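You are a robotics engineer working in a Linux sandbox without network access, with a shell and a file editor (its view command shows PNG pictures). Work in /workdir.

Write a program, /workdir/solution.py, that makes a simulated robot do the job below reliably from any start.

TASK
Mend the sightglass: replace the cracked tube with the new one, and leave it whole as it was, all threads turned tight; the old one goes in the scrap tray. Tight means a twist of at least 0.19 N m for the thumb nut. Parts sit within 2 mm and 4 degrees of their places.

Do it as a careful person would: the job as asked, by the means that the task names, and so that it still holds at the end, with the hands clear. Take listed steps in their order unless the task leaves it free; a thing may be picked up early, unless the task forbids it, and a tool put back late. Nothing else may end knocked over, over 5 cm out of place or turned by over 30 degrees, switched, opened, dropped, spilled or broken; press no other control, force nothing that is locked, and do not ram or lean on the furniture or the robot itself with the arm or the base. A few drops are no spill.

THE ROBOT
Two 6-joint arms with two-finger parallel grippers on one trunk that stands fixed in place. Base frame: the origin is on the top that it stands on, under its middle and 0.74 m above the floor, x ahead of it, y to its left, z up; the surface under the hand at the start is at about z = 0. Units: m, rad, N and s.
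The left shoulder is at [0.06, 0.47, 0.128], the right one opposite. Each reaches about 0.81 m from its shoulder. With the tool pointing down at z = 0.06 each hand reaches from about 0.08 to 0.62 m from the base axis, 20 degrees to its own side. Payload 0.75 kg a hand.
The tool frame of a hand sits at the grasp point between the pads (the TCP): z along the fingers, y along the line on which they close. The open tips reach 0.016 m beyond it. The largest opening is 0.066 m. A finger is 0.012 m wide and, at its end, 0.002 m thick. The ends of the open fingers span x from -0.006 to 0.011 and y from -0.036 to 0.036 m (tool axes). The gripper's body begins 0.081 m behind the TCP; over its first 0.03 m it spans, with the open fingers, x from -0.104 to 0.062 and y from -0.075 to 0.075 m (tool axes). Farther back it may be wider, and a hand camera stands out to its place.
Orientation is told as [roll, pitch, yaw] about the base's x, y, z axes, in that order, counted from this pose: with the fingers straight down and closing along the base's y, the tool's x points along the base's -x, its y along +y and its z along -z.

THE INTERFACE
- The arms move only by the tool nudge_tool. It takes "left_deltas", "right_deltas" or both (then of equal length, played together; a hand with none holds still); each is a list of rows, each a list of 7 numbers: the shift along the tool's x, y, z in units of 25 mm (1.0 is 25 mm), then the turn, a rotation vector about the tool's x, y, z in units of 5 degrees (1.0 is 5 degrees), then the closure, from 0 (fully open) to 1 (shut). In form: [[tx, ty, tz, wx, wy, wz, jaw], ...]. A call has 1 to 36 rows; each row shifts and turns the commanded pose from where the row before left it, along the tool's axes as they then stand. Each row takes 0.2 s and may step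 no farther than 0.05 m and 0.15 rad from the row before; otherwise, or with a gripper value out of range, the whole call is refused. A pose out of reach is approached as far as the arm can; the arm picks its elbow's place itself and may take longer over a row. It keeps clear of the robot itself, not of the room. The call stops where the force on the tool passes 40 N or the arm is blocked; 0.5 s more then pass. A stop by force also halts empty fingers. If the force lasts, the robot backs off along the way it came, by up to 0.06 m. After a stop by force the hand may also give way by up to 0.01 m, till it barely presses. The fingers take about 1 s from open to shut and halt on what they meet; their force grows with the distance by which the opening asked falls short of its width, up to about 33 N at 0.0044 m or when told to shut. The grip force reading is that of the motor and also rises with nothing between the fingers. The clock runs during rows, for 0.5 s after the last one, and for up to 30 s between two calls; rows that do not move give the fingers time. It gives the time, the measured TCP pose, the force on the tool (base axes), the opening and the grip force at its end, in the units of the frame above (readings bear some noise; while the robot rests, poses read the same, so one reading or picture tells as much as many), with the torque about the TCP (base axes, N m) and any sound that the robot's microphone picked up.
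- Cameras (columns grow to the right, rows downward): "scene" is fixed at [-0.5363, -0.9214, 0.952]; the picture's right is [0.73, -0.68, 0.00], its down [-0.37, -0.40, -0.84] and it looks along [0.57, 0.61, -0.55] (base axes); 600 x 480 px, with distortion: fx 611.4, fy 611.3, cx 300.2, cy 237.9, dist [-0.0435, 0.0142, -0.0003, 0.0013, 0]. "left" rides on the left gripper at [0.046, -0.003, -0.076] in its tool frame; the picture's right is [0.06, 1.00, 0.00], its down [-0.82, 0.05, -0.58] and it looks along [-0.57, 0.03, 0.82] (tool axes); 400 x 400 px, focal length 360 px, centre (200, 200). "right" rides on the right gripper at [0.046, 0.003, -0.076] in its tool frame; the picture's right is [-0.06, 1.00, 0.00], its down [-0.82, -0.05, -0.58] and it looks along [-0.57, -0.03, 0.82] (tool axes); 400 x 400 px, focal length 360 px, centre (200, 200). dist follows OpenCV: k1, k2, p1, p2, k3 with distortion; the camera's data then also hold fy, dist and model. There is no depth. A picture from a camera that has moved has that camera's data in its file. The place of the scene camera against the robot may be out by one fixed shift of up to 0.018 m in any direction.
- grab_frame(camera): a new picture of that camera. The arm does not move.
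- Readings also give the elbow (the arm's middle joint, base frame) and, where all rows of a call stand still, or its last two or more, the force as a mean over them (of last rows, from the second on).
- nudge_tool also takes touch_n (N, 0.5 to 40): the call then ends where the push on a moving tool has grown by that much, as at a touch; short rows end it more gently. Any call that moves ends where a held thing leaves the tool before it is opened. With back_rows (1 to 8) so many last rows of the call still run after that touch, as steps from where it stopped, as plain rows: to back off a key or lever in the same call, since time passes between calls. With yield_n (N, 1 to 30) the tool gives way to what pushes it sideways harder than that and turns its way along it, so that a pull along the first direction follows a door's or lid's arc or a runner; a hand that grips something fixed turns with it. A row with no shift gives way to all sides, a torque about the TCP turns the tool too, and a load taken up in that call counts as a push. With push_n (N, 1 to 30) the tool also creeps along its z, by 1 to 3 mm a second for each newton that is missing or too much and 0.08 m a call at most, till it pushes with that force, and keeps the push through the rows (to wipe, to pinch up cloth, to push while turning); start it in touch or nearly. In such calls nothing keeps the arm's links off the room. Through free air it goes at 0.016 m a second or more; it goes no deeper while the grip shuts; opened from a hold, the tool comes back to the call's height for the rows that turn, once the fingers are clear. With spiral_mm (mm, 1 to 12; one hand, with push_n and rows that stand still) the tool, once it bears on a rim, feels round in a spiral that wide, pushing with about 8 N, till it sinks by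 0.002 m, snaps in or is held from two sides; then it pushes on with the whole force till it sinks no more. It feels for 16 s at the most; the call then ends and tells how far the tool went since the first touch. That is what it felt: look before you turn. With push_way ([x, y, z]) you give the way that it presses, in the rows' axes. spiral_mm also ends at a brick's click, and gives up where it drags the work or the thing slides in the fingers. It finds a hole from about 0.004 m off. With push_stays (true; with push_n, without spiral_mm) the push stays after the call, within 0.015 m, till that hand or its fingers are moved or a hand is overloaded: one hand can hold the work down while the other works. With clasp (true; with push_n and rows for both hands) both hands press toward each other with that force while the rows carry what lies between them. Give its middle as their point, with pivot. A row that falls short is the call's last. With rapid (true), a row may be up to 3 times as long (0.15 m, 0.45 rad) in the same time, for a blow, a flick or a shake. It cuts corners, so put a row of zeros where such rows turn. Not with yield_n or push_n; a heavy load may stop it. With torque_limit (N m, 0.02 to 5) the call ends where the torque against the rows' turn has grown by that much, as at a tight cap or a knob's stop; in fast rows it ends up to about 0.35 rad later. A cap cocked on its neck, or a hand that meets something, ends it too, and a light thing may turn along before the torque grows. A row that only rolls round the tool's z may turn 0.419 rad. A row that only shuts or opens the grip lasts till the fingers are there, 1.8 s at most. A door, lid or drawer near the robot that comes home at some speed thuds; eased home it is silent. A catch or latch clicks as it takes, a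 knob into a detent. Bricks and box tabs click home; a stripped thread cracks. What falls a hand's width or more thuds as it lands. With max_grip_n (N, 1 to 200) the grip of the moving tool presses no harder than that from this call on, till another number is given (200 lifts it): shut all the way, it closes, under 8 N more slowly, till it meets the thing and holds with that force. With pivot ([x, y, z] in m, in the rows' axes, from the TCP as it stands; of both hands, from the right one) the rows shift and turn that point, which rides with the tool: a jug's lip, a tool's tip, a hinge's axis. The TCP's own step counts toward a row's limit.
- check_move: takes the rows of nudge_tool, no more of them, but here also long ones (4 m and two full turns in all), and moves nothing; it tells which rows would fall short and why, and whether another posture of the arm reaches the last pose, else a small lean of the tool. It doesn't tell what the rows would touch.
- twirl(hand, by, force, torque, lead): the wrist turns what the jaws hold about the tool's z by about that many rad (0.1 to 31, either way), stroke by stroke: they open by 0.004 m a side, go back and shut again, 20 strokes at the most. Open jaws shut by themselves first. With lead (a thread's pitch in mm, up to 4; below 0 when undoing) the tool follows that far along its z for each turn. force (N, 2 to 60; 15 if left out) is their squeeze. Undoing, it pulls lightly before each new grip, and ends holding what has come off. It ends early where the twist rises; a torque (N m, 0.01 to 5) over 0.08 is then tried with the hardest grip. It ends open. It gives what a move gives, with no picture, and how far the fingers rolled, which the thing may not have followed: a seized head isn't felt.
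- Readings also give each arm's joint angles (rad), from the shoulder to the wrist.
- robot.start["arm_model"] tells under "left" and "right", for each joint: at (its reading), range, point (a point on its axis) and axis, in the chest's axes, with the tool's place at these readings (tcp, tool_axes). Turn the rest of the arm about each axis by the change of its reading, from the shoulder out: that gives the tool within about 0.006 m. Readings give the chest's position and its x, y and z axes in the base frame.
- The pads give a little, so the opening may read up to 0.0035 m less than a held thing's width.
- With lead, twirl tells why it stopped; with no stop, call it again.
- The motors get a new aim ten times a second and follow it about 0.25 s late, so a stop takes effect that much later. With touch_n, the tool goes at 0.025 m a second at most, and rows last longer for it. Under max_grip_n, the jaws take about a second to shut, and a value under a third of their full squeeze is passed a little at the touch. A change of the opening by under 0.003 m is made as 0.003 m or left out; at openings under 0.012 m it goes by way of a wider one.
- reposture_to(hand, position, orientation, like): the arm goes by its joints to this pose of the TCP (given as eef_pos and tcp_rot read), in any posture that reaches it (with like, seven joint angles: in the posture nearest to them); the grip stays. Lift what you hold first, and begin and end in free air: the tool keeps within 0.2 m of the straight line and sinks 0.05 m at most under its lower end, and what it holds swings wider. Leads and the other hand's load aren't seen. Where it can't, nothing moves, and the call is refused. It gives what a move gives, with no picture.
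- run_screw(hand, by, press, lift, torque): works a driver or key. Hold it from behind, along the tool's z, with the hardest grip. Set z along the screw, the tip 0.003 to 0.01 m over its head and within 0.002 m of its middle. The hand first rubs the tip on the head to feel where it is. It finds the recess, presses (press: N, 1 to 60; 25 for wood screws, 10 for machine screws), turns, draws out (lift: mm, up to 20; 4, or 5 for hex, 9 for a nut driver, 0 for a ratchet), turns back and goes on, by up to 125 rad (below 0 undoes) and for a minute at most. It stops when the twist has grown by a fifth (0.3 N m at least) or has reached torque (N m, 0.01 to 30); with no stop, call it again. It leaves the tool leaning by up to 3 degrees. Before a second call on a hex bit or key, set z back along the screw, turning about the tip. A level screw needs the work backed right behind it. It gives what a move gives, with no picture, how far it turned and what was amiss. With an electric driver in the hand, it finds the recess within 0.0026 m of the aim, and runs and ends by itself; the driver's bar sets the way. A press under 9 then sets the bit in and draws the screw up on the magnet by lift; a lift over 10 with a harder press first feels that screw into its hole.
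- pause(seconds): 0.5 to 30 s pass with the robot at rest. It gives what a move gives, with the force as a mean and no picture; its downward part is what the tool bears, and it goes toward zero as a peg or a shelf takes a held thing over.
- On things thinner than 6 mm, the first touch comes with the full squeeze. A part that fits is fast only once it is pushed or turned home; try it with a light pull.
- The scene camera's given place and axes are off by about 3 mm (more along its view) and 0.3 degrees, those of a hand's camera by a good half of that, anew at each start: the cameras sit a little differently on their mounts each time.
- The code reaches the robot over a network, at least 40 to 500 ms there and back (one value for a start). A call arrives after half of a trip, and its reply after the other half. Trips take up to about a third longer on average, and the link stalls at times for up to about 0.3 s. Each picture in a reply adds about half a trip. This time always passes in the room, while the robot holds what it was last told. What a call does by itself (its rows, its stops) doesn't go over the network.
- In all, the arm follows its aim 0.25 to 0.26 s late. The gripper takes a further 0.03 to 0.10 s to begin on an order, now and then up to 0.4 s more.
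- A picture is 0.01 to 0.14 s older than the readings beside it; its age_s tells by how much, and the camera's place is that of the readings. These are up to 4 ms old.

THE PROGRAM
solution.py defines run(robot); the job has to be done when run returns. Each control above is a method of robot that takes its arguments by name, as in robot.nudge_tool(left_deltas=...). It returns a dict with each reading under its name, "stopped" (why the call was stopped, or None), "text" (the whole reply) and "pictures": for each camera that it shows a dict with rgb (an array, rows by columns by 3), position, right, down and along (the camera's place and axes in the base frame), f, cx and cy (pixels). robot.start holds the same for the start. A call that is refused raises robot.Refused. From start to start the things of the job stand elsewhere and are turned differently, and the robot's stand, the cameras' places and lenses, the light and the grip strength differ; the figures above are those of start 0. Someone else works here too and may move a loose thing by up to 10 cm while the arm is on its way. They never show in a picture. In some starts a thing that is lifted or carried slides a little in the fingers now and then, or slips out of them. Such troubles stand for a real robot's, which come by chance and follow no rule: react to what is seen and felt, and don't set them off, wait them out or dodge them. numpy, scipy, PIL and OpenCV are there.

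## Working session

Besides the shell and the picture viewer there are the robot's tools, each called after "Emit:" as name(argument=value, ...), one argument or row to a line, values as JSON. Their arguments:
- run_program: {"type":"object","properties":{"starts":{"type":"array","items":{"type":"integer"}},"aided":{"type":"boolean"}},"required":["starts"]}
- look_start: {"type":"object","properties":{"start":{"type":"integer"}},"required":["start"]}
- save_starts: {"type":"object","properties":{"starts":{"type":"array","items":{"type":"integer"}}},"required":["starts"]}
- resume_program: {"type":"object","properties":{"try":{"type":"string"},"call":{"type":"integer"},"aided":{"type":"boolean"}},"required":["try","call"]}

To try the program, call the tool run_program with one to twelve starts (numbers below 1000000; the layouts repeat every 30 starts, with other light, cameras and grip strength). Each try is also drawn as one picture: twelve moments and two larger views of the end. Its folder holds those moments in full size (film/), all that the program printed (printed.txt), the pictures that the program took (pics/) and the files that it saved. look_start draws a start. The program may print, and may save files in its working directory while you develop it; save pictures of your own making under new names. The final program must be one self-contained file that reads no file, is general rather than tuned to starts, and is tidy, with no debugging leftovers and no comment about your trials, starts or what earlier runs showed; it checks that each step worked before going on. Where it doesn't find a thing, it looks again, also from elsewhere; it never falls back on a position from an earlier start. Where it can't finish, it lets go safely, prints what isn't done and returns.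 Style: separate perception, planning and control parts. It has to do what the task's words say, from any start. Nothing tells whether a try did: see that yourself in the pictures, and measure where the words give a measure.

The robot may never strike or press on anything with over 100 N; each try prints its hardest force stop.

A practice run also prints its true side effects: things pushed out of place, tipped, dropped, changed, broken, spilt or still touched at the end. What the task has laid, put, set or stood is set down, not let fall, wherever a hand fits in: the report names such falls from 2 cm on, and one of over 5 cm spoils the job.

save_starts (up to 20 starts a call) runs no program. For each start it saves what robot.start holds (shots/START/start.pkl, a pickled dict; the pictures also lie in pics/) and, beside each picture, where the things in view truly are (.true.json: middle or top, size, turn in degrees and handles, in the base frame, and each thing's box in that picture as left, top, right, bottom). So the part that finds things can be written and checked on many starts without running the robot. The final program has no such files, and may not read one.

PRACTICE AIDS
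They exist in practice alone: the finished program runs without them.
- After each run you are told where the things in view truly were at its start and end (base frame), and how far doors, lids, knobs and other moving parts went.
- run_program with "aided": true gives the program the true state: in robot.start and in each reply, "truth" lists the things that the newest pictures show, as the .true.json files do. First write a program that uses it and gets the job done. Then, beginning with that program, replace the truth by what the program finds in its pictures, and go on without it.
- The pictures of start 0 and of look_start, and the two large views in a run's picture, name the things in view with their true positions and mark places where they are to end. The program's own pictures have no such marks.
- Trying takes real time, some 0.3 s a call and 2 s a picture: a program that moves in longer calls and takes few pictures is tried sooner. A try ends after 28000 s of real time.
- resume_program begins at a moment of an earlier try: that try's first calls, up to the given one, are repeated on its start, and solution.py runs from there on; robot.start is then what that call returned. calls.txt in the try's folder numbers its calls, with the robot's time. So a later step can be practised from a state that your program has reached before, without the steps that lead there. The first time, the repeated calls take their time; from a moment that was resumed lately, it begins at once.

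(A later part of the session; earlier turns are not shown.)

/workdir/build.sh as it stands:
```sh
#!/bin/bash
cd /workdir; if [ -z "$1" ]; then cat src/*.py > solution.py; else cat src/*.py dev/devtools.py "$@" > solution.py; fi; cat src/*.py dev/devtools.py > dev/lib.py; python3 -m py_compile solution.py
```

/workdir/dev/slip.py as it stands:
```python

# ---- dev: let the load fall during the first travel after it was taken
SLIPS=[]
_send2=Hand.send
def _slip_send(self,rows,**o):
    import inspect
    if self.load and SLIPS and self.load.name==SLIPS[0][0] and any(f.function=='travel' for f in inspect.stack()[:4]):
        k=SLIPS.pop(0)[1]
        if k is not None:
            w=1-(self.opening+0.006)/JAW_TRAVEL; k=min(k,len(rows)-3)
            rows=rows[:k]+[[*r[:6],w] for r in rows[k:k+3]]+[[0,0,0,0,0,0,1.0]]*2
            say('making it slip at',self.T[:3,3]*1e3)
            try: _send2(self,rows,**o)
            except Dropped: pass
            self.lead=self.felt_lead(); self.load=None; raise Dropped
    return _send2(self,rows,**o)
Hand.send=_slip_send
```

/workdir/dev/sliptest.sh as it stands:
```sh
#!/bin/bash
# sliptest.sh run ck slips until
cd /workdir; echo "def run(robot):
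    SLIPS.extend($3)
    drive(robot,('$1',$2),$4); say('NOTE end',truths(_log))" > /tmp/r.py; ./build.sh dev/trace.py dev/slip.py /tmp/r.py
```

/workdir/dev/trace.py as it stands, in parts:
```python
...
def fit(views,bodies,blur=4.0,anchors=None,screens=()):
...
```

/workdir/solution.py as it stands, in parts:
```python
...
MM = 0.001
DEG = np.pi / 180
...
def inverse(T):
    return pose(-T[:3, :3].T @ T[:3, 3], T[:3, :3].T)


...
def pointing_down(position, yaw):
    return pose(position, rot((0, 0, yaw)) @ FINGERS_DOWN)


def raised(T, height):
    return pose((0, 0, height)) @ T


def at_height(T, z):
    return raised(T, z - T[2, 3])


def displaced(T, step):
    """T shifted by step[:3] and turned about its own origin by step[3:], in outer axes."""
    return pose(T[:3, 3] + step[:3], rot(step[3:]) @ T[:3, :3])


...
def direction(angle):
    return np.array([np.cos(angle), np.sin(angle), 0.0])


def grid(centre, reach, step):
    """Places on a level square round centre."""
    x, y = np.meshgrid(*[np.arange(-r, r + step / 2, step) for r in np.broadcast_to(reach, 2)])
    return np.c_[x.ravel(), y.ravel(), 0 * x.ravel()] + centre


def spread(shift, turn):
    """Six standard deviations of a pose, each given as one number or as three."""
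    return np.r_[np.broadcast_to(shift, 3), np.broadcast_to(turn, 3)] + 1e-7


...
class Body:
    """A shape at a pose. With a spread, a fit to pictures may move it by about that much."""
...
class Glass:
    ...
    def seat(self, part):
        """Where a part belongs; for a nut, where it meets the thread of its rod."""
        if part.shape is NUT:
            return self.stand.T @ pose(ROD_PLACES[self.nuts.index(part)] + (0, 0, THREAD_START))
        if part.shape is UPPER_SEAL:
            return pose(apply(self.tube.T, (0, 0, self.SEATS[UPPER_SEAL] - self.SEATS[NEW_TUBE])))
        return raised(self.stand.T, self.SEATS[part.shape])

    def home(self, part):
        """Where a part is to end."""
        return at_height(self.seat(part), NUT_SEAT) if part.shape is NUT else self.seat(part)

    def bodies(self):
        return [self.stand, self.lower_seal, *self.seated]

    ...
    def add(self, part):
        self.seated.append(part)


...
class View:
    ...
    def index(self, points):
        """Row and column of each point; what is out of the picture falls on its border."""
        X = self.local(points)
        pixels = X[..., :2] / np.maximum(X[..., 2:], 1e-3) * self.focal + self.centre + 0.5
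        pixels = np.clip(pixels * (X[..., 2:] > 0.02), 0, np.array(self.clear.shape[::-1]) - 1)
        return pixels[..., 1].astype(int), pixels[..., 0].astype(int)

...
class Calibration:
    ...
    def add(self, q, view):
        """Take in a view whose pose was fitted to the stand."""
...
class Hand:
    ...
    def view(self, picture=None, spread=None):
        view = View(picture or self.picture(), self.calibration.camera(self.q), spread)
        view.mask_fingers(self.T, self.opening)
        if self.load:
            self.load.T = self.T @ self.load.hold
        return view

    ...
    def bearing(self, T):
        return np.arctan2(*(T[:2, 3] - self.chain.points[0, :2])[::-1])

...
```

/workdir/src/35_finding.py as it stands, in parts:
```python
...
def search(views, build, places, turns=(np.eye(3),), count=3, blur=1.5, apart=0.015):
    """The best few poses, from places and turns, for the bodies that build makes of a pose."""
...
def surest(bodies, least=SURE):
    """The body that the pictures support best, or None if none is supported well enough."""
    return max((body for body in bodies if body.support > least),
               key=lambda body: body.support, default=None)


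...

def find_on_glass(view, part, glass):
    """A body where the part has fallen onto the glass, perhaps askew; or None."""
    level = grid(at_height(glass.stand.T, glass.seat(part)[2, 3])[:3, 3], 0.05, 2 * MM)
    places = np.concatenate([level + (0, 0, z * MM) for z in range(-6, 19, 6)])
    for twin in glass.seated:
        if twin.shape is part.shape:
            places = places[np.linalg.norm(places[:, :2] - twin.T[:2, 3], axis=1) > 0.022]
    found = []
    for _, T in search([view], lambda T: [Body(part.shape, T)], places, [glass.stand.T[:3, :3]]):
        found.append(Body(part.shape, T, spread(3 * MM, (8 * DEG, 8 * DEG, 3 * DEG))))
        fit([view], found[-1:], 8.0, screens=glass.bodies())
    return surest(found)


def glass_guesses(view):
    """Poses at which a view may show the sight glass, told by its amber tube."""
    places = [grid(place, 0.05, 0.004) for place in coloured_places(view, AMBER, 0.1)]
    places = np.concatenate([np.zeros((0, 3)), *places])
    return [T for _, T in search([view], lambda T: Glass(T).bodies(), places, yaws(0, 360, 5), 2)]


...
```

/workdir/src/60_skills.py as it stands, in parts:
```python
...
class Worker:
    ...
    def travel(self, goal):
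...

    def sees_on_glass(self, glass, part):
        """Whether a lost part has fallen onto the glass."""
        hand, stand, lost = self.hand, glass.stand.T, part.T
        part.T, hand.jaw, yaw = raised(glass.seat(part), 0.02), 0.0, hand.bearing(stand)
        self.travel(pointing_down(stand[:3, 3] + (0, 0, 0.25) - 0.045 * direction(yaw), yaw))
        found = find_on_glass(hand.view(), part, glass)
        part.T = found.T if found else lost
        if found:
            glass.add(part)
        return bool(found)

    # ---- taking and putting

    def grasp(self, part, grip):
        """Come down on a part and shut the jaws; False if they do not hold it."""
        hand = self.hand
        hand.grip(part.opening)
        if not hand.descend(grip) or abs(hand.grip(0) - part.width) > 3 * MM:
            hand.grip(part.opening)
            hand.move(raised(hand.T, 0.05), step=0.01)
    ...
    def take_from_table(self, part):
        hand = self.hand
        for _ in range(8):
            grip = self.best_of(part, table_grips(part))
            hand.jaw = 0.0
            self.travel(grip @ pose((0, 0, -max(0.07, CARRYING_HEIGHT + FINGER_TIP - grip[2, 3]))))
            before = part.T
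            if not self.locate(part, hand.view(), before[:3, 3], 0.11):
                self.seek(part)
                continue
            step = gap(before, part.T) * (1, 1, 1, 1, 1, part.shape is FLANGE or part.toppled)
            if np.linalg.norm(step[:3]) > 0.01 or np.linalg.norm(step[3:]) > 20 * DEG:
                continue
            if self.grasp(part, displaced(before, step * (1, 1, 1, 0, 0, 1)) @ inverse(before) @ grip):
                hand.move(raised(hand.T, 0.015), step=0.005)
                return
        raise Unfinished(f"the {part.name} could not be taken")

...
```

```bash
cd /workdir && cat src/40_planning.py src/50_arm.py
```

```text
# --------------------------------------------------------------------------------------
# Planning: room for the hands, routes, grips and places to put things
# --------------------------------------------------------------------------------------

ANY_YAW = np.arange(0, 360, 15) * DEG
CARRYING_HEIGHT = 0.095


class Unfinished(Exception):
    """A step that could not be done."""


class Unreachable(Unfinished):
    """A pose that the hand cannot get to."""


class Bench:
    """What stands where."""

    def __init__(self, hands):
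        self.things = [Body(MAST, np.eye(4))]
        self.things += [Body(ARM_BASE, upright(*hand.chain.points[0, :2])) for hand in hands]
        self.bare_within = None

    def without(self, *things):
        return [thing for thing in self.things if thing not in things]

    def distances(self, points, *ignored):
        return np.min([thing.shape.distance(apply(inverse(thing.T), points))
                       for thing in self.without(*ignored)], axis=0)

    def clearance(self, points, *ignored):
        return self.distances(points, *ignored).min()

    def rule_out(self, spot):
        """Put nothing at this spot any more."""
        self.bare_within[np.linalg.norm(TABLE[:, :2] - spot[:2, 3], axis=1) < 0.035] = 0

    def free_places(self, part, centre, reach, step):
        """Places round centre where a part could stand without being in another thing."""
        places = grid(centre * (1, 1, 0), reach, step)
        return places[self.distances(places + (0, 0, 2 * MM), part) > 0.008]


def routes(bench, hand, goal):
    """Ways to goal that lead over all that is in the way: the direct one, then detours."""
    hull = hand.hull()

    def room(T):
        return bench.clearance(apply(T, hull), hand.load)

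    def lowest(T):
        z = CARRYING_HEIGHT + T[2, 3] - apply(T, hull)[:, 2].min()
        while z < 0.33 and room(at_height(T, z)) < 0.014:
            z += 0.006
        return z

    for radius in (np.inf, 0.3, 0.24, 0.18):
        stations = [hand.T]
        for corner in (hand.drawn_in(hand.T, radius), hand.drawn_in(goal, radius), goal):
            corner = at_height(corner, hand.T[2, 3])
            if np.abs(gap(stations[-1], corner)).max() > 1e-4:
                stations += hand.stations(stations[-1], corner, 0.022, 0.13)
        needs = ndimage.maximum_filter1d([lowest(T) for T in stations], 3)
        needs[0], needs[-1] = max(needs[0], hand.T[2, 3]), max(needs[-1], goal[2, 3])
        rising, falling = np.maximum.accumulate(needs), np.maximum.accumulate(needs[::-1])[::-1]
        apart = np.abs(np.subtract.outer(*[np.arange(len(needs))] * 2))
        heights = (np.minimum(rising, falling) - 0.015 * apart).max(1)
        way = [at_height(T, z) for T, z in zip(stations, heights)]
        if min(map(room, way)) > min(0.01, room(way[0]), room(way[-1])) - 2 * MM:
            yield way + [goal]


def possible(bench, hand, T, hull, ignored, rise, room=0.0):
    """Whether the hand has that much room at T, and can be lifted from there by rise."""
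    return (abs(hand.roll_at(T)) < 2.7 and bench.clearance(apply(T, hull), *ignored) > room
            and hand.reaches(raised(T, rise)))


def best_pose(bench, hand, poses, hull, ignored=(), rise=0.0, liked=None, work=np.eye(4)):
    """The pose with enough room, in line with the work, and near the liked or present heading."""
    def merit(T):
        if liked is None:
            turn = hand.roll_at(T) - hand.roll_at(hand.T)
        else:
            turn = wrapped(heading(T) - liked)
        return (min(bench.clearance(apply(T, hull), *ignored), 0.025)
                - 0.002 * abs(turn) - 0.06 * tilt(inverse(work) @ T))

    poses = sorted(poses, key=merit, reverse=True)
    for margin in (0.02, 0.005):
        for T in poses:
            if possible(bench, hand, T, hull, ignored, rise) and hand.keeps_clear(T, margin):
                return T
    raise Unreachable(f"the {hand.side} hand has no room to get there")


def table_grips(part):
    """The poses for gripping a part on the table: straight down, or leaning for more reach."""
    if part.toppled:
        return part.side_grips(part.T)
    yaws = heading(part.T) + THIRDS if part.shape is FLANGE else ANY_YAW
    return [part.grip_pose(yaw, lean=lean * DEG) for lean in (0, -15, -30, 20) for yaw in yaws]


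def placings(bench, hand, spot):
    """The poses for standing the load at a spot.

    What is held crosswise cannot be stood up. It is laid so that a leaning hand can take it.
    """
    part = hand.load
    if tilt(part.hold) < 65 * DEG:
        return [part.held_pose(yaw, spot) for yaw in ANY_YAW]
    rests = [spot @ upright(0, 0, 0, yaw) @ ON_ITS_SIDE[part.shape] for yaw in ANY_YAW]
    hull = swept_hull(part.opening)
    return [rest @ inverse(part.hold) for rest in rests
            if any(possible(bench, hand, T, hull, [part], CARRYING_HEIGHT, 0.01)
                   for T in part.side_grips(rest)[:2])]


def vantage(bench, hand, place, height):
    """A pose from which the hand's camera has a free view of a place on the table."""
    place = place * (1, 1, 0)
    poses = [pointing_down(place + (0, 0, height) - 0.35 * height * direction(yaw), yaw)
             for yaw in ANY_YAW[::2]]
    screens = [(thing.shape, inverse(thing.T)) for thing in bench.things
               if thing.shape.distance(apply(inverse(thing.T), [place])) > 0.01]
    poses = [T for T in poses if not any(
        shape.hides(apply(back, [place]), (back @ T @ hand.calibration.mount)[:3, 3])
        for shape, back in screens)]
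    return best_pose(bench, hand, poses, hand.hull())


def parking_spot(bench, giver, taker, part, near):
    """A bare place close to near, where one hand can put the part down and one can take it."""
    hull, fingers = part.shape.hull(), hand_hull(JAW_TRAVEL)
    places = TABLE[bench.bare_within > np.hypot(*hull[:, :2].T).max() + 0.012]
    places = sorted(places, key=lambda place: np.linalg.norm(place[:2] - near[:2]))

    def has_room(hand, spot, leans, room):
        grips = (part.grip_pose(yaw, spot, lean) for lean in leans for yaw in ANY_YAW[::2])
        return sum(possible(bench, hand, T, fingers, [part], CARRYING_HEIGHT + 0.015, room / 2)
                   for T in grips) > 60 * room

    for room, nearest, farthest, leans in ((0.05, 0.22, 0.52, [0]), (0.03, 0.21, 0.53, [0]),
                                           (0.015, 0.18, 0.54, [0]),
                                           (0.015, 0.18, 0.6, [-15 * DEG, -30 * DEG])):
        for spot in map(pose, places):
            if (nearest < giver.radius(spot) < 0.54 and nearest < taker.radius(spot) < farthest
                    and bench.clearance(apply(spot, hull), part) > room
                    and has_room(giver, spot, [0], room) and has_room(taker, spot, leans, room)):
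                return spot
    raise Unfinished(f"there is no free place for the {part.name}")


# --------------------------------------------------------------------------------------
# Control: the arm's kinematics, its calibration and friction-aware motion
# --------------------------------------------------------------------------------------

class Dropped(Exception):
    """The hand has lost what it held."""


class Chain:
    """Nominal kinematics of one arm, from the robot's own description."""

    def __init__(self, model, chest):
        self.used = [k for k, axis in enumerate(model["axis"]) if np.linalg.norm(axis) > 0.5]
        axes = np.array(model["axis"])[self.used]
        self.axes = axes / np.linalg.norm(axes, axis=1)[:, None]
        self.points = np.array(model["point"])[self.used] + chest
        self.home = np.array(model["at"])[self.used]
        self.low, self.high = np.array(model["range"])[self.used].T
        self.tool = pose(np.add(model["tcp"], chest), orthonormal(model["tool_axes"]).T)
        self.swing_sense, self.roll_sense = np.sign(self.axes[[0, 5], 2])

    def frames(self, q):
        T, axes, points = np.eye(4), [], []
        for axis, point, angle in zip(self.axes, self.points, q - self.home):
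            axes.append(T[:3, :3] @ axis)
            points.append(apply(T, point))
            R = rot(axis * angle)
            T = T @ pose(point - R @ point, R)
        return T @ self.tool, np.array(axes), np.array(points)

    def forward(self, q):
        return self.frames(q)[0]

    def solve(self, goal, q, forward=None):
        """Joint angles near q that put the tool at goal, or None."""
        for _ in range(40):
            T, axes, points = self.frames(q)
            miss = gap(forward(q) if forward else T, goal)
            if np.abs(miss).max() < 1e-5:
                return q if np.all((q > self.low) & (q < self.high)) else None
            J = np.c_[np.cross(axes, T[:3, 3] - points), axes].T
            step = J.T @ np.linalg.solve(J @ J.T + 1e-6 * np.eye(6), miss)
            q = q + step * min(1.0, 0.4 / np.abs(step).max())
        return None


class Calibration:
    """Where the camera truly is at given joint readings, learnt from views of the stand.

    The unknowns are an offset for each joint, the sag of shoulder and elbow under their
    load, the camera's seat on the hand, and the place of the stand.
    """

    PRIOR = np.r_[np.array([1.2, 0.8, 0.8, 2.5, 2.5, 3.5]) * DEG, 0.02, 0.02,
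                  [1.0 * MM] * 3, [0.2 * DEG] * 3, 0.012, 0.012, 1.5 * DEG]
    SCATTER = spread(0.35 * MM, 0.1 * DEG)

    def __init__(self, chain, mount):
        self.chain, self.mount = chain, mount
        self.restart(np.eye(4))

    def restart(self, stand):
        self.stand_guess = np.r_[stand[:2, 3], heading(stand)]
        self.anchor = None
        self.x = np.zeros(len(self.PRIOR))
        self.sightings = []

    def own_camera(self, q, x):
        v = x * self.PRIOR
        points = self.chain.frames(q)[2]
        levers = np.linalg.norm(points[4, :2] - points[1:3, :2], axis=1) - (0.37, 0.3)
        offsets = v[:6] + np.r_[0, v[6:8] * levers, 0, 0, 0]
        return self.chain.forward(q + offsets) @ displaced(self.mount, v[8:14])

    def camera(self, q):
        """The camera's pose; with an anchor, in the frame in which the stand is there."""
        T = self.own_camera(q, self.x)
        return T if self.anchor is None else self.anchor @ inverse(self.own_stand(self.x)) @ T

    def roll_offset(self):
        return self.x[5] * self.PRIOR[5]

    def tool(self, q):
        return self.camera(q) @ inverse(self.mount)

    def own_stand(self, x):
        place = self.stand_guess + (x * self.PRIOR)[14:]
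        return upright(place[0], place[1], 0, place[2])

    def stand(self):
        return self.own_stand(self.x) if self.anchor is None else self.anchor

    def add(self, q, view):
        """Take in a view whose pose was fitted to the stand."""
        stand = self.stand()
        turn = np.kron(np.eye(2), stand[:3, :3])
        covariance = np.linalg.inv(turn.T @ view.information @ turn + np.eye(6))
        weight = np.linalg.inv(np.linalg.cholesky(covariance + np.diag(self.SCATTER ** 2)))
        self.sightings.append((q, inverse(stand) @ view.T, weight))
        trust = np.ones(len(self.sightings))
        for _ in range(3):
            self.x = least_squares(lambda x: np.r_[x, (self.misses(x) * trust[:, None]).ravel()],
                                   self.x, rounds=1)[0]
            trust = (1 + (self.misses(self.x) ** 2).sum(1) / 20) ** -0.5

    def misses(self, x):
        back = inverse(self.own_stand(x))
        return np.array([weight @ gap(seen, back @ self.own_camera(q, x))
                         for q, seen, weight in self.sightings])


class Hand:
    """One arm with its gripper and camera, commanded in true poses.

    A joint stands still until its aim leads it by the width of its friction band, so the
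    aims that are sent lead each joint by that much in the way that it has to go.
    """

    BAND = np.array([2.5, 17.0, 6.5, 2.5, 4.5, 4.0]) * MM
    SLACK = np.array([0.6, 1.5, 1.0, 2.0, 2.0, 3.0]) * MM
    SAG = np.array([0.0, 8.0, 0.0, 0.0, 0.0, 0.0]) * MM
    STIFFNESS = np.array([80.0, 85.0, 130.0, 15.0, 35.0, 10.0])
    DRAG = 4.0
    TORQUE_BIAS = np.array([0.0, 0.4, 0.15, 0.0, 0.0, 0.0])

    def __init__(self, robot, side):
        self.robot, self.side = robot, side
        start = robot.start
        self.chain = Chain(start["arm_model"][side], np.array(start["chest position"]))
        self.jaw = 0.0
        self.note(start)
        self.lead = np.zeros(6)
        self.pressing = False
        self.load = None
        picture = start["pictures"][side]
        self.given_mount = inverse(self.read_pose()) @ camera_pose(picture)
        self.calibration = Calibration(self.chain, self.given_mount)

    # ---- readings

    def note(self, reply):
        self.reply = reply
        q = np.array(self.reading("joint angles"))[self.chain.used]
        finer = self.chain.solve(self.read_pose(), q)
        self.q = finer if finer is not None and np.abs(finer - q).max() < 0.02 else q
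        return reply

    def reading(self, name):
        return self.reply[f"{self.side}_{name}"]

    def read_pose(self):
        R = Rotation.from_euler("xyz", self.reading("tcp_rot")).as_matrix()
        return pose(self.reading("eef_pos"), R @ FINGERS_DOWN)

    @property
    def T(self):
        return self.calibration.tool(self.q)

    @property
    def opening(self):
        return self.reading("width")

    @property
    def force(self):
        return self.reply.get(f"{self.side}_mean force", self.reading("contact_force"))

    def hull(self):
        """Points on the hand and on what it holds, in tool axes."""
        points = hand_hull(self.opening)
        return np.r_[points, apply(self.load.hold, self.load.shape.hull())] if self.load else points

    def felt_lead(self):
        """How far each joint's aim leads it, judged by the motors' torque."""
        _, axes, points = self.chain.frames(self.q)
        torque = np.r_[np.cross(axes[:3], points[4] - points[:3]) @ self.force,
                       axes[3:] @ self.reading("ft_torque")]
        return (self.TORQUE_BIAS - torque) / self.STIFFNESS

    # ---- pictures

    def picture(self):
        return self.robot.grab_frame(camera=self.side)["pictures"][self.side]

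    def view(self, picture=None, spread=None):
        view = View(picture or self.picture(), self.calibration.camera(self.q), spread)
        view.mask_fingers(self.T, self.opening)
        if self.load:
            self.load.T = self.T @ self.load.hold
        return view

    def find_mount(self, picture):
        """Learn the camera's seat on the hand from the fingers in a picture."""
        view = View(picture, self.given_mount, spread(1.6 * MM, 0.17 * DEG))
        fingers = [Body(fingers_shape(self.opening), np.eye(4))]
        align_roughly(view, fingers, view, 30, scales=(0.94, 0.97, 1.0, 1.03, 1.06))
        fit([view], fingers, anchors={view: self.given_mount})
        self.calibration.mount = view.T
        return fingers[0].support

    # ---- motion

    def joints_for(self, goal, q=None):
        return self.chain.solve(goal, self.q if q is None else q, self.calibration.tool)

    def aim(self, q, lead):
        return self.chain.forward(q + lead - self.SAG)

    def rows(self, aims):
        rows = []
        for a, b in zip(aims, aims[1:]):
            step = inverse(a) @ b
            rows.append([*(step[:3, 3] / 0.025).tolist(),
                         *(rotvec(step[:3, :3]) / (5 * DEG)).tolist(), float(self.jaw)])
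        return rows

    def send(self, rows, **options):
        """Play rows; False if they were stopped or fell short."""
        reply = self.note(self.robot.nudge_tool(**{f"{self.side}_deltas": rows}, **options))
        done = not reply["stopped"] and "out of reach" not in reply["text"]
        if not done:
            self.lead, self.pressing = self.felt_lead(), False
        if self.load and (self.opening < self.load.width / 3 or "left the tool" in reply["text"]):
            self.load = None
            raise Dropped
        return done

    def still(self, count):
        return [[0, 0, 0, 0, 0, 0, self.jaw]] * count

    def follow(self, path, rest=0, **options):
        """Go through joint positions, one for each row; False if the move was stopped."""
        q, lead = self.q, self.lead if self.pressing else np.clip(self.lead, -self.BAND, self.BAND)
        self.pressing = False
        needed = np.abs(np.array(path) - q).max(0) > self.SLACK
        aims = [self.aim(q, lead)]
        for target in path:
            lead = np.where(needed, np.sign(target - q) * self.BAND, lead - (target - q))
            q = target
            last, step = aims[-1], gap(aims[-1], self.aim(q, lead))
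            n = int(max(np.linalg.norm(step[:3]) / 0.049, np.linalg.norm(step[3:]) / 0.149)) + 1
            aims += [displaced(last, step * (k + 1) / n) for k in range(n)]
        rows = self.rows(aims) + self.still(rest)
        for k in range(0, len(rows), 36):
            if not self.send(rows[k:k + 36], **options):
                return False
        self.lead = lead + q - self.q
        return True

    def bearing(self, T):
        return np.arctan2(*(T[:2, 3] - self.chain.points[0, :2])[::-1])

    def radius(self, T):
        return np.linalg.norm(T[:2, 3] - self.chain.points[0, :2])

    def roll_at(self, T):
        """How far the last joint has turned the hand at T, about the vertical."""
        offset = self.chain.roll_sense * self.calibration.roll_offset()
        return wrapped(heading(T) - self.bearing(T) - offset)

    def stations(self, start, goal, step, turn):
        """Poses from start to goal, round the arm's base and the way that the wrist can turn."""
        base = self.chain.points[0] * (1, 1, 0)
        swing = wrapped(self.bearing(goal) - self.bearing(start))
        spin = self.roll_at(goal) - self.roll_at(start)
        swung = pose(base, rot((0, 0, -swing))) @ pose(-base) @ goal
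        way = gap(start, displaced(swung, np.r_[0, 0, 0, 0, 0, -spin]))
        length = np.hypot(np.linalg.norm(way[:3]), swing * self.radius(start))
        angle = np.hypot(spin + swing, np.linalg.norm(way[3:]))
        n = int(np.ceil(max(length / step, angle / turn, 1)))
        return [pose(base, rot((0, 0, swing * f))) @ pose(-base)
                @ displaced(displaced(start, way * f), np.r_[0, 0, 0, 0, 0, spin * f])
                for f in np.arange(1, n + 1) / n]

    def drawn_in(self, T, radius):
        """T, brought toward the arm's base till it is no farther out than radius."""
        return pose(min(0, radius - self.radius(T)) * direction(self.bearing(T))) @ T

    def path(self, goals, step=0.025):
        """Joint positions, one for each row, that lead through the goals; None if out of reach."""
        start, q, path = self.T, self.q, []
        for goal in goals:
            for T in self.stations(start, goal, step, 0.131):
                q = self.joints_for(T, q)
                if q is None:
                    return None
                path.append(q)
            start = goal
        return path

    def through(self, goals, step=0.025, **options):
        path = self.path(goals, step)
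        if path is None:
            raise Unreachable(f"the {self.side} hand cannot reach that far")
        return self.follow(path, **options)

    def move(self, goal, step=0.025, **options):
        return self.through([goal], step, **options)

    def reaches(self, T):
        """Whether the tool can stand at T with some room to spare in every joint."""
        chain = self.chain
        q = self.joints_for(T, np.r_[chain.swing_sense * self.bearing(T), 0.0, 1.5, 0.0, 1.64,
                                     chain.roll_sense * self.roll_at(T)])
        return q is not None and np.all(np.minimum(q - chain.low, chain.high - q) > 0.2)

    def objections(self, path):
        """What the robot has against a path: it will not let the arm meet the robot itself."""
        path = path[::-len(path) // 35][::-1]
        aims = [self.aim(self.q, self.lead)] + [self.aim(q, 0) for q in path]
        try:
            text = self.robot.check_move(**{f"{self.side}_deltas": self.rows(aims)})["text"]
        except self.robot.Refused:
            return True
        return "short" in text

    def keeps_clear(self, T, margin):
        """Whether the tool can go down to T, and by margin beyond, without meeting the robot."""
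        above = [self.drawn_in(at_height(end, max(0.2, T[2, 3])), 0.28) for end in (self.T, T)]
        beyond = raised(self.drawn_in(T, self.radius(T) - margin / 2), -margin)
        path = self.path([*above, at_height(T, above[1][2, 3]), T, beyond], 0.05)
        return path is not None and not self.objections(path)

    def relax(self):
        """Take the aim back to where the arm is, so that it presses on nothing."""
        lead = self.lead if self.pressing else np.clip(self.lead, -self.BAND, self.BAND)
        self.lead, self.pressing = np.zeros(6), False
        self.send(self.rows([self.aim(self.q, lead), self.aim(self.q, self.lead)]))

    def roll(self, angle, step=0.415, rest=0, **options):
        """Turn the last joint to angle; False if the turn was stopped."""
        by = angle - self.q[5]
        n = int(np.ceil(abs(by) / step))
        rows = [[0, 0, 0, 0, 0, float(-by / n / (5 * DEG)), self.jaw]] * n
        return self.send(self.still(1) + rows + self.still(rest), **options)

    def descend(self, goal, within=0.6 * MM):
        """Come down on goal in stages, so that the joints keep their way while they correct.

        False if something is in the way.
        """
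        stages = [raised(goal, height * MM) for height in (14, 7, 3)]
        for stage in [T for T in stages if T[2, 3] < self.T[2, 3] - MM] + [goal]:
            if not self.move(stage, step=0.008, rest=3) or self.push() > 12:
                return False
        for _ in range(5):
            miss = gap(self.T, goal)
            level = abs(miss[2]) < 1.2 * MM
            if level and np.linalg.norm(miss[:2]) < within:
                break
            aim = at_height(goal, self.T[2, 3]) if level else goal
            if not self.move(aim, rest=3) or self.push() > 12:
                return False
        return True

    def push(self):
        """The force with which the hand bears down, once it has been moving down."""
        return self.force[2] - self.DRAG

    def press(self, goal, force, step=1.5 * MM):
        """Go down in short steps till the hand bears force (True) or is at goal (False)."""
        z = self.T[2, 3]
        while self.T[2, 3] > goal[2, 3] and z > goal[2, 3] - 8 * MM:
            z -= step
            self.move(at_height(goal, z), rest=2)
            self.pressing = True
            if self.push() > force:
                return True
        return False

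    def grip(self, opening, **options):
        self.jaw = float(np.clip(1 - opening / JAW_TRAVEL, 0, 1))
        self.send([[0, 0, 0, 0, 0, 0, self.jaw]] * 2, **options)
        return self.opening
```

```bash
cd /workdir && python3 - <<'E'
import re
p='src/35_finding.py'; s=open(p).read()
old=s[s.index('def find_on_glass'):s.index('def glass_guesses')]
new='''def find_on_glass(views, part, glass, rise):
    """A body where the part has fallen onto the glass, up to rise above its home; or None."""
    floor = glass.home(part)[2, 3]
    level = grid(at_height(glass.stand.T, floor)[:3, 3], 0.05, 2 * MM)
    places = np.concatenate([level + (0, 0, z) for z in np.linspace(0, rise, 4)])
    for twin in glass.seated:
        if twin.shape is part.shape:
            places = places[np.linalg.norm(places[:, :2] - twin.T[:2, 3], axis=1) > 0.022]
    found = []
    for _, T in search(views, lambda T: [Body(part.shape, T)], places, [glass.stand.T[:3, :3]]):
        found.append(Body(part.shape, T, spread(3 * MM, (8 * DEG, 8 * DEG, 3 * DEG))))
        fit(views, found[-1:], 8.0, screens=glass.bodies())
    return surest([body for body in found if -4 * MM < body.T[2, 3] - floor < rise + 4 * MM], 0.55)


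'''
s=s.replace(old,new); open(p,'w').write(s)
p='src/60_skills.py'; s=open(p).read()
old=s[s.index('    def sees_on_glass'):s.index('    # ---- taking and putting')]
new='''    def sees_on_glass(self, glass, part):
        """Whether a lost part has fallen onto the glass."""
        hand, stand, lost, views = self.hand, glass.stand.T, part.T, []
        part.T, hand.jaw = raised(glass.seat(part), 0.02), 0.0
        for yaw in hand.bearing(stand) + np.array([-0.5, 0.7]):
            self.travel(pointing_down(stand[:3, 3] + (0, 0, 0.25) - 0.045 * direction(yaw), yaw))
            views.append(hand.view())
        rise = glass.seat(part)[2, 3] + self.SEATINGS[part.shape][0] - glass.home(part)[2, 3]
        found = find_on_glass(views, part, glass, rise)
        part.T = found.T if found else lost
        if found:
            glass.add(part)
        return bool(found)

'''
s=s.replace(old,new)
s=s.replace('''            if self.grasp(part, displaced(before, step * (1, 1, 1, 0, 0, 1)) @ inverse(before) @ grip):
''','''            shift = displaced(before, step * (1, 1, 1, 0, 0, 1)) @ inverse(before)
            if self.grasp(part, shift @ grip):
''')
open(p,'w').write(s)
E
cat dev/trace.py | head -120; cat dev/brief.sh; dev/sliptest.sh 050_start181 34 "[('thumb nut',2),('thumb nut',None),('thumb nut',1)]" 2; grep -n "SLIPS.extend" solution.py; grep -h "making it slip" -B0 runs/063_start181/say.txt; head -3 runs/063_start181/say.txt | cut -c1-200; tail -5 runs/063_start181/solution.py 2>/dev/null
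```

```text
# ---- tracing wrappers (dev only)
_fit=fit; _nfit=[0]; SAVE=True
def fit(views,bodies,blur=4.0,anchors=None,screens=()):
    before={i:(anchors or {}).get(i,i.T) for i in [*views,*bodies] if i.spread is not None}
    _fit(views,bodies,blur,anchors,screens)
    if _log is None: return
    import inspect
    say('  fit',inspect.stack()[1].function,' '.join('%s:%.2f/%d'%(getattr(b,'name','b')[:7].replace(' ','_'),b.support,b.points) for b in bodies if b.points),*[('view' if isinstance(i,View) else 'body')+str(gap(T,i.T)*np.r_[[1e3]*3,[1/DEG]*3]) for i,T in before.items()])
    if SAVE:
        _nfit[0]+=1; os.makedirs('fits',exist_ok=True)
        im=cv2.resize(views[0].rgb,None,fx=1.25,fy=1.25,interpolation=cv2.INTER_CUBIC); im=(255*(im/255.)**0.7).astype(np.uint8)
        for b in bodies:
            o=Outline(views[0],b,[*bodies,*screens])
            if not len(o.own): continue
            o.search(5)
            for u,k in zip(o.pixels,o.match(1.0)[1]): cv2.circle(im,tuple(np.round((u+.5)*1.25-.5).astype(int).tolist()),1,(0,255,0) if k>.5 else (255,0,0),-1)
        cv2.putText(im,'%d %s'%(_log.n,inspect.stack()[1].function),(5,15),0,0.5,(255,255,0))
        cv2.imwrite('fits/%04d_%03d.jpg'%(_log.n,_nfit[0]),im[...,::-1])
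_send=Hand.send
def _traced_send(self,rows,**o):
    ok=_send(self,rows,**o); r=self.reply
    e=[x for x in extra(r) if x.strip() and not x.startswith(('stopped in row','stops so far'))]
    if e or (r['stopped'] and 'torque grew' not in r['stopped']): say('  !!',r['stopped'] or '',e)
    return ok
Hand.send=_traced_send
def _wrap(cls,name,fmt=None):
    f=getattr(cls,name)
    def g(self,*a,**k):
        r=f(self,*a,**k)
        if _log is not None:
            h=self if isinstance(self,Hand) else self.hand
            part=[x.name for x in a if isinstance(x,Part)]
            goal=[x for x in a if isinstance(x,np.ndarray) and x.shape==(4,4)]
            say(name,part or '', r if isinstance(r,(bool,float,np.bool_)) else '','t%.0f'%h.reply['t'],'p',h.T[:3,3]*1e3,'yaw%.0f'%(heading(h.T)/DEG),('miss %s'%(gap(goal[0],h.T)*np.r_[[1e3]*3,[1/DEG]*3])) if goal and cls is Hand else '','w%.1f'%(h.opening*1e3),'Fz%.0f'%h.reading('contact_force')[2],'Tz%.2f'%h.reading('ft_torque')[2],tr(h.load or (a[0] if a and isinstance(a[0],Part) else None),h))
        return r
    setattr(cls,name,g)
def tr(part,h):
    if part is None or not _log.truth: return ''
    c=(h.T@part.hold if h.load is part else part.T)[:3,3]; nm=part.name.replace('upper ','rubber ').replace('lower ','rubber ')
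    L=[t for t in _log.truth if t['name']==nm and 'centre' in t]
    if not L: return ''
    t=min(L,key=lambda t:np.linalg.norm(t['centre']-c)); return 'TRUE %s foot %s tilt %s'%(t['centre'][:2],t['foot_top_z'][0],t['tilt'])
for n in ('descend','press'): _wrap(Hand,n)
for n in ('grasp','draw_out','release','screw_on','press_seal_home','tighten','unscrew','locate','insert','set_down'): _wrap(Worker,n)
def drive(robot,resume=None,until=99):
    global _log
    robot=_log=Log(robot)
    if resume: job,k0=restore(robot,*resume)
    else: job,k0=Job(robot),0
    for k,step in enumerate(job.steps()):
        if k0<=k<=until:
            say('=====',step.__name__)
            try: step()
            except Exception as e:
                import traceback; say('FAILED',repr(e),' < '.join('%s:%d'%(f.name,f.lineno) for f in traceback.extract_tb(e.__traceback__)[::-1] if f.name not in('g','_traced_send'))); return job
            checkpoint(robot,(job,k+1),step.__name__)
    return job

_fh=find_hold
def find_hold(view,part):
    T=_fh(view,part); g=gap(part.hold,T)*np.r_[[1e3]*3,[1/DEG]*3]
    say('  hold',part.name,g,'NOTE slid' if abs(g[:3]).max()>4 or abs(g[3:5]).max()>3 else ''); return T
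_fl=find_large
def find_large(views,shape,*a):
    b=_fl(views,shape,*a); say('  large',shape is TRAY,b and (round(b.support,2),b.T[:2,3],round(heading(b.T)/DEG)),'' if b and b.support>.55 else 'NOTE weak'); return b
_sc=seal_clings
def seal_clings(view,tube):
    c=_sc(view,tube)
    if c: say('NOTE cling')
    return c
_tr=Worker.back_off
def _trace(self,part):
    say('NOTE dropped',part.name,(self.hand.T@part.hold)[:3,3]*1e3,[(t['centre'],t['tilt']) for t in _log.truth or [] if t['name'][-4:]==part.name[-4:]]); _tr(self,part)
Worker.back_off=_trace
_og=Worker.sees_on_glass
def _ong(self,glass,part):
    r=_og(self,glass,part); say('NOTE on glass',r,part.T[:3,3]*1e3,'tilt',tilt(part.T)/DEG); return r
Worker.sees_on_glass=_ong
_ha=holds_amber
def holds_amber(view,tray):
    r=_ha(view,tray); say('amber',r,[apply(inverse(tray.T),p)[:2]*1e3 for p in coloured_places(view,AMBER,0.035,width=0.025)]); return r
_ro=Bench.rule_out
def _rule(self,spot): say('  ruled out',spot[:2,3]); _ro(self,spot)
Bench.rule_out=_rule
_sk=Worker.seek
def _seek(self,part):
    b=part.T[:3,3]; _sk(self,part); say('NOTE' if np.linalg.norm(b-part.T[:3,3])>.02 else '','seek',part.name,b*1e3,part.T[:3,3]*1e3)
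Worker.seek=_seek
_ft=Worker.feels_tight
def _feels(self):
    r=_ft(self); say('   felt',r,self.hand.reading('ft_torque')[2]); return r
Worker.feels_tight=_feels

_ss=Worker.sees_seated
def _sees(self,glass,part):
    r=_ss(self,glass,part); say('' if r else 'NOTE','seated',part.name,r,'%.2f'%part.support,tr(part,self.hand)); return r
Worker.sees_seated=_sees
#!/bin/bash
# brief.sh N : unusual lines of the newest N runs
for d in $(ls -d /workdir/runs/*/ | tail -$1); do echo "## $d $(grep -c CHECKPOINT $d/say.txt) $(grep CHECKPOINT $d/say.txt | awk '{printf "%s ",$3}')"; grep -av "NOTE find_large\|NOTE things" $d/say.txt | grep -a "FAILED\|!!\|NOTE\|grasp.*False\|locate.*False\|draw_out.*False" | cut -c1-${2:-220} | head -${3:-8}; done
2290:    SLIPS.extend([('thumb nut',2),('thumb nut',None),('thumb nut',1)])
[68] making it slip at [263.8  110.97 209.97]
--
[143] making it slip at [197.06 149.64 207.44]
[34] ===== take_nuts_off
[37]   fit sight upper_s:0.76/34 top_fla:0.81/102 thumb_n:0.62/74 thumb_n:0.46/27 view[-0.11  0.09  0.49 -0.04  0.02  0.06]
[41] descend  True t71 p [264.22 110.6  189.07] yaw-60 miss [ 0.4  -0.18  0.57 -0.15  0.08  0.04] w35.9 Fz3 Tz-0.01 
    return _send2(self,rows,**o)
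Hand.send=_slip_send
def run(robot):
    SLIPS.extend([('thumb nut',4),('thumb nut',None),('thumb nut',6),('thumb nut',None),('thumb nut',None),('thumb nut',None),('top flange',1),('top flange',None),('upper seal',1),('upper seal',None),('upper seal',None),('cracked tube',1)])
    drive(robot,('050_start181',34),5); say('NOTE end',truths(_log))
```

```bash
cd /workdir && dev/sliptest.sh 050_start181 206 "[('top flange',1),('top flange',None),('upper seal',1),('upper seal',None),('upper seal',None),('cracked tube',1)]" 5; grep CHECKPOINT runs/050_start181/say.txt | tr '\n' ';'
```

```text
[19] CHECKPOINT 19 find_glass;[34] CHECKPOINT 34 survey_bench;[206] CHECKPOINT 206 take_nuts_off;[240] CHECKPOINT 240 take_flange_off;[276] CHECKPOINT 276 take_seal_off;[329] CHECKPOINT 329 take_tube_out;[367] CHECKPOINT 367 put_tube_in;[399] CHECKPOINT 399 put_seal_on;[439] CHECKPOINT 439 put_flange_on;[608] CHECKPOINT 608 put_nuts_on;[776] CHECKPOINT 776 tighten_nuts;[836] CHECKPOINT 836 scrap_tube;
```

Emit:
resume_program(
  try="050_start181",
  call=206,
  aided=true,
)

```text
start 181: the program ran to its end; ended at 614 s after 180 calls; force stops 0; side effects: none; picture: runs/064_start181/film.png
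truly, at the start (base frame, m): rubber seal middle [0.22, 0.11, 0.063], turned -90.0 degrees; new tube middle [0.276, 0.314, 0.038], turned -121.0 degrees; top flange middle [0.22, 0.11, 0.152], turned -90.0 degrees; thumb nut middle [0.264, 0.11, 0.164], turned -90.0 degrees; thumb nut middle [0.198, 0.148, 0.164], turned -90.0 degrees; thumb nut middle [0.198, 0.072, 0.164], turned -90.0 degrees; cracked tube middle [0.22, 0.11, 0.099], turned -90.0 degrees; scrap tray top [0.287, -0.086, 0.004], turned -70.0 degrees; leaflet middle [0.488, 0.256, 0.133], turned -89.0 degrees; scrap tray middle [0.287, -0.086, 0.02], turned -70.0 degrees
truly, at the end (base frame, m):
```

```bash
cd /workdir && dev/brief.sh 1 260 30; grep "making it slip\|find_on_glass" $(ls -d runs/*/ | tail -1)say.txt | cut -c1-160
```

```text
## /workdir/runs/064_start181/ 3 268 332 386 
[225] NOTE dropped top flange [163.41 139.63 181.39] [([0.22, 0.109, 0.152], 0)]
[233] NOTE on glass True [219.18 110.24 135.04] tilt 0.1978088966710402
[289] NOTE dropped upper seal [245.91 143.73 182.09] [([0.22, 0.11, 0.063], 0), ([0.22, 0.111, 0.134], 180)]
[297] NOTE on glass True [219.61 111.23 128.66] tilt 0.372742638941477
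[386] NOTE end rubber seal [0.22, 0.109, 0.063] y-90.0 t0; new tube [0.276, 0.314, 0.038] y-121.0 t0; top flange [0.061, 0.249, 0.017] y-104.0 t0; thumb nut [0.18, 0.27, 0.018] y-52.0 t0; thumb nut [-0.048, 0.209, 0.018] y-41.0 t0; thumb nut [-0.069, 0.288, 0.
[224] making it slip at [219.79 111.33 192.07]
[233]   fit find_on_glass b:0.79/544 body[-0.51 -0.87 -0.96 -0.19 -0.06  0.48]
[233]   fit find_on_glass b:0.79/549 body[  5.46  -6.8  -13.48  -0.14  -0.07  -0.3 ]
[233]   fit find_on_glass b:0.30/612 body[-3.9  -6.47 -7.9   2.98 -0.5  -0.44]
[288] making it slip at [232.74 127.9  161.58]
[297]   fit find_on_glass b:0.80/273 body[ 0.01  0.01 -0.62 -0.58 -0.17  0.01]
[297]   fit find_on_glass b:0.81/274 body[ 9.92 -7.88 -8.34 -0.37 -0.    0.  ]
[297]   fit find_on_glass b:0.24/239 body[ 0.73 -1.08  0.92 14.6  -0.26  0.  ]
```

```bash
cd /workdir && dev/sliptest.sh 050_start181 206 "[('top flange',3)]" 3
```

```text
(no output)
```

Emit:
resume_program(
  try="050_start181",
  call=206,
  aided=true,
)

```text
start 181: the program ran to its end; ended at 600 s after 147 calls; force stops 3, the hardest at 40 N; side effects: none; picture: runs/065_start181/film.png
truly, at the start (base frame, m): rubber seal middle [0.22, 0.11, 0.063], turned -90.0 degrees; new tube middle [0.276, 0.314, 0.038], turned -121.0 degrees; top flange middle [0.22, 0.11, 0.152], turned -90.0 degrees; thumb nut middle [0.264, 0.11, 0.164], turned -90.0 degrees; thumb nut middle [0.198, 0.148, 0.164], turned -90.0 degrees; thumb nut middle [0.198, 0.072, 0.164], turned -90.0 degrees; cracked tube middle [0.22, 0.11, 0.099], turned -90.0 degrees; scrap tray top [0.287, -0.086, 0.004], turned -70.0 degrees; leaflet middle [0.488, 0.256, 0.133], turned -89.0 degrees; scrap tray middle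 [0.287, -0.086, 0.02], turned -70.0 degrees
truly, at the end (base frame, m): rubber seal middle [0.142, 0.091, 0.047], turned 55.0 degrees; new tube middle [0.276, 0.314, 0.038], turned -121.0 degrees; rubber seal middle [0.013, 0.069, 0.006], turned 102.0 degrees; top flange middle [0.108, 0.116, 0.026], turned 179.0 degrees; thumb nut middle [0.18, 0.27, 0.018], turned -52.0 degrees; thumb nut middle [-0.048, 0.209, 0.018], turned -41.0 degrees; thumb nut middle [-0.069, 0.288, 0.018], turned -69.0 degrees; cracked tube middle [0.161, 0.088, 0.027], turned -11.0 degrees; scrap tray top [0.287, -0.086, 0.004], turned -70.0 degrees
```

```bash
cd /workdir && dev/sliptest.sh 050_start181 240 "[('upper seal',3)]" 4
```

```text
(no output)
```

Emit:
resume_program(
  try="050_start181",
  call=240,
  aided=true,
)

```text
start 181: the program ran to its end; ended at 618 s after 153 calls; force stops 0; side effects: none; picture: runs/066_start181/film.png
truly, at the start (base frame, m): rubber seal middle [0.22, 0.11, 0.063], turned -90.0 degrees; new tube middle [0.276, 0.314, 0.038], turned -121.0 degrees; top flange middle [0.22, 0.11, 0.152], turned -90.0 degrees; thumb nut middle [0.264, 0.11, 0.164], turned -90.0 degrees; thumb nut middle [0.198, 0.148, 0.164], turned -90.0 degrees; thumb nut middle [0.198, 0.072, 0.164], turned -90.0 degrees; cracked tube middle [0.22, 0.11, 0.099], turned -90.0 degrees; scrap tray top [0.287, -0.086, 0.004], turned -70.0 degrees; leaflet middle [0.488, 0.256, 0.133], turned -89.0 degrees; scrap tray middle [0.287, -0.086, 0.02], turned -70.0 degrees
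truly, at the end (base frame, m): rubber seal middle [0.22, 0.11, 0.064], turned -90.0 degrees; new tube middle [0.276, 0.314, 0.038], turned -121.0 degrees; rubber seal middle [0.383, 0.23, 0.006], turned 179.0 degrees; top flange middle [0.061, 0.249, 0.017], turned -105.0 degrees; thumb nut middle [0.18, 0.27, 0.018], turned -52.0 degrees; thumb nut middle [-0.048, 0.209, 0.018], turned -41.0 degrees; thumb nut middle [-0.069, 0.288, 0.018], turned -69.0 degrees; cracked tube middle [0.22, 0.11, 0.099], turned -90.0 degrees; scrap tray top [0.287, -0.086, 0.004], turned -70.0 degrees; leaflet middle [0.503, 0.255, 0.133], turned -88.0 degrees; scrap tray middle [0.287, -0.086, 0.02], turned -70.0 degrees; can bell middle [-0.05, 0.09, 0.015], turned -77.0 degrees
```

```bash
cd /workdir && dev/sliptest.sh 050_start181 276 "[('cracked tube',8)]" 5
```

```text
(no output)
```

Emit:
resume_program(
  try="050_start181",
  call=276,
  aided=true,
)

```text
start 181: the program ran to its end; ended at 591 s after 89 calls; force stops 0; side effects: sg tube old is still touched; picture: runs/067_start181/film.png
truly, at the start (base frame, m): rubber seal middle [0.22, 0.11, 0.063], turned -90.0 degrees; new tube middle [0.276, 0.314, 0.038], turned -121.0 degrees; top flange middle [0.22, 0.11, 0.152], turned -90.0 degrees; thumb nut middle [0.264, 0.11, 0.164], turned -90.0 degrees; thumb nut middle [0.198, 0.148, 0.164], turned -90.0 degrees; thumb nut middle [0.198, 0.072, 0.164], turned -90.0 degrees; cracked tube middle [0.22, 0.11, 0.099], turned -90.0 degrees; scrap tray top [0.287, -0.086, 0.004], turned -70.0 degrees; leaflet middle [0.488, 0.256, 0.133], turned -89.0 degrees; scrap tray middle [0.287, -0.086, 0.02], turned -70.0 degrees
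truly, at the end (base frame, m): rubber seal middle [0.219, 0.111, 0.063], turned -91.0 degrees; new tube middle [0.276, 0.314, 0.038], turned -121.0 degrees; top flange middle [0.061, 0.249, 0.017], turned -105.0 degrees; thumb nut middle [0.18, 0.27, 0.018], turned -52.0 degrees; thumb nut middle [-0.048, 0.209, 0.018], turned -41.0 degrees; thumb nut middle [-0.069, 0.288, 0.018], turned -69.0 degrees; cracked tube middle [0.158, -0.045, 0.029], turned -19.0 degrees; scrap tray top [0.288, -0.088, 0.004], turned -69.0 degrees; scrap tray middle [0.288, -0.088, 0.02], turned -69.0 degrees; can bell middle [-0.05, 0.09, 0.015], turned -77.0 degrees; leaflet middle [0.488, 0.256, 0.133], turned -89.0 degrees
```

```bash
cd /workdir && dev/sliptest.sh 050_start181 776 "[('cracked tube',5)]" 11
```

```text
(no output)
```

Emit:
resume_program(
  try="050_start181",
  call=776,
  aided=true,
)

```text
start 181: the program ran to its end; ended at 1386 s after 118 calls; force stops 0; side effects: none; picture: runs/068_start181/film.png
truly, at the start (base frame, m): rubber seal middle [0.22, 0.11, 0.063], turned -90.0 degrees; new tube middle [0.276, 0.314, 0.038], turned -121.0 degrees; top flange middle [0.22, 0.11, 0.152], turned -90.0 degrees; thumb nut middle [0.264, 0.11, 0.164], turned -90.0 degrees; thumb nut middle [0.198, 0.148, 0.164], turned -90.0 degrees; thumb nut middle [0.198, 0.072, 0.164], turned -90.0 degrees; cracked tube middle [0.22, 0.11, 0.099], turned -90.0 degrees; scrap tray top [0.287, -0.086, 0.004], turned -70.0 degrees; leaflet middle [0.488, 0.256, 0.133], turned -89.0 degrees; scrap tray middle [0.287, -0.086, 0.02], turned -70.0 degrees
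truly, at the end (base frame, m): rubber seal middle [0.22, 0.109, 0.063], turned -91.0 degrees; new tube middle [0.22, 0.109, 0.099], turned -151.0 degrees; rubber seal middle [0.22, 0.109, 0.134], turned -122.0 degrees; top flange middle [0.22, 0.11, 0.152], turned -90.0 degrees; thumb nut middle [0.264, 0.11, 0.164], turned -108.0 degrees; thumb nut middle [0.198, 0.148, 0.164], turned -36.0 degrees; thumb nut middle [0.198, 0.072, 0.164], turned -42.0 degrees; cracked tube middle [0.162, -0.13, 0.021], turned -165.0 degrees; scrap tray top [0.287, -0.086, 0.004], turned -70.0 degrees; scrap tray middle [0.287, -0.086, 0.02], turned -70.0 degrees; can bell middle [-0.05, 0.09, 0.015], turned -77.0 degrees; leaflet middle [0.488, 0.256, 0.133], turned -89.0 degrees
```

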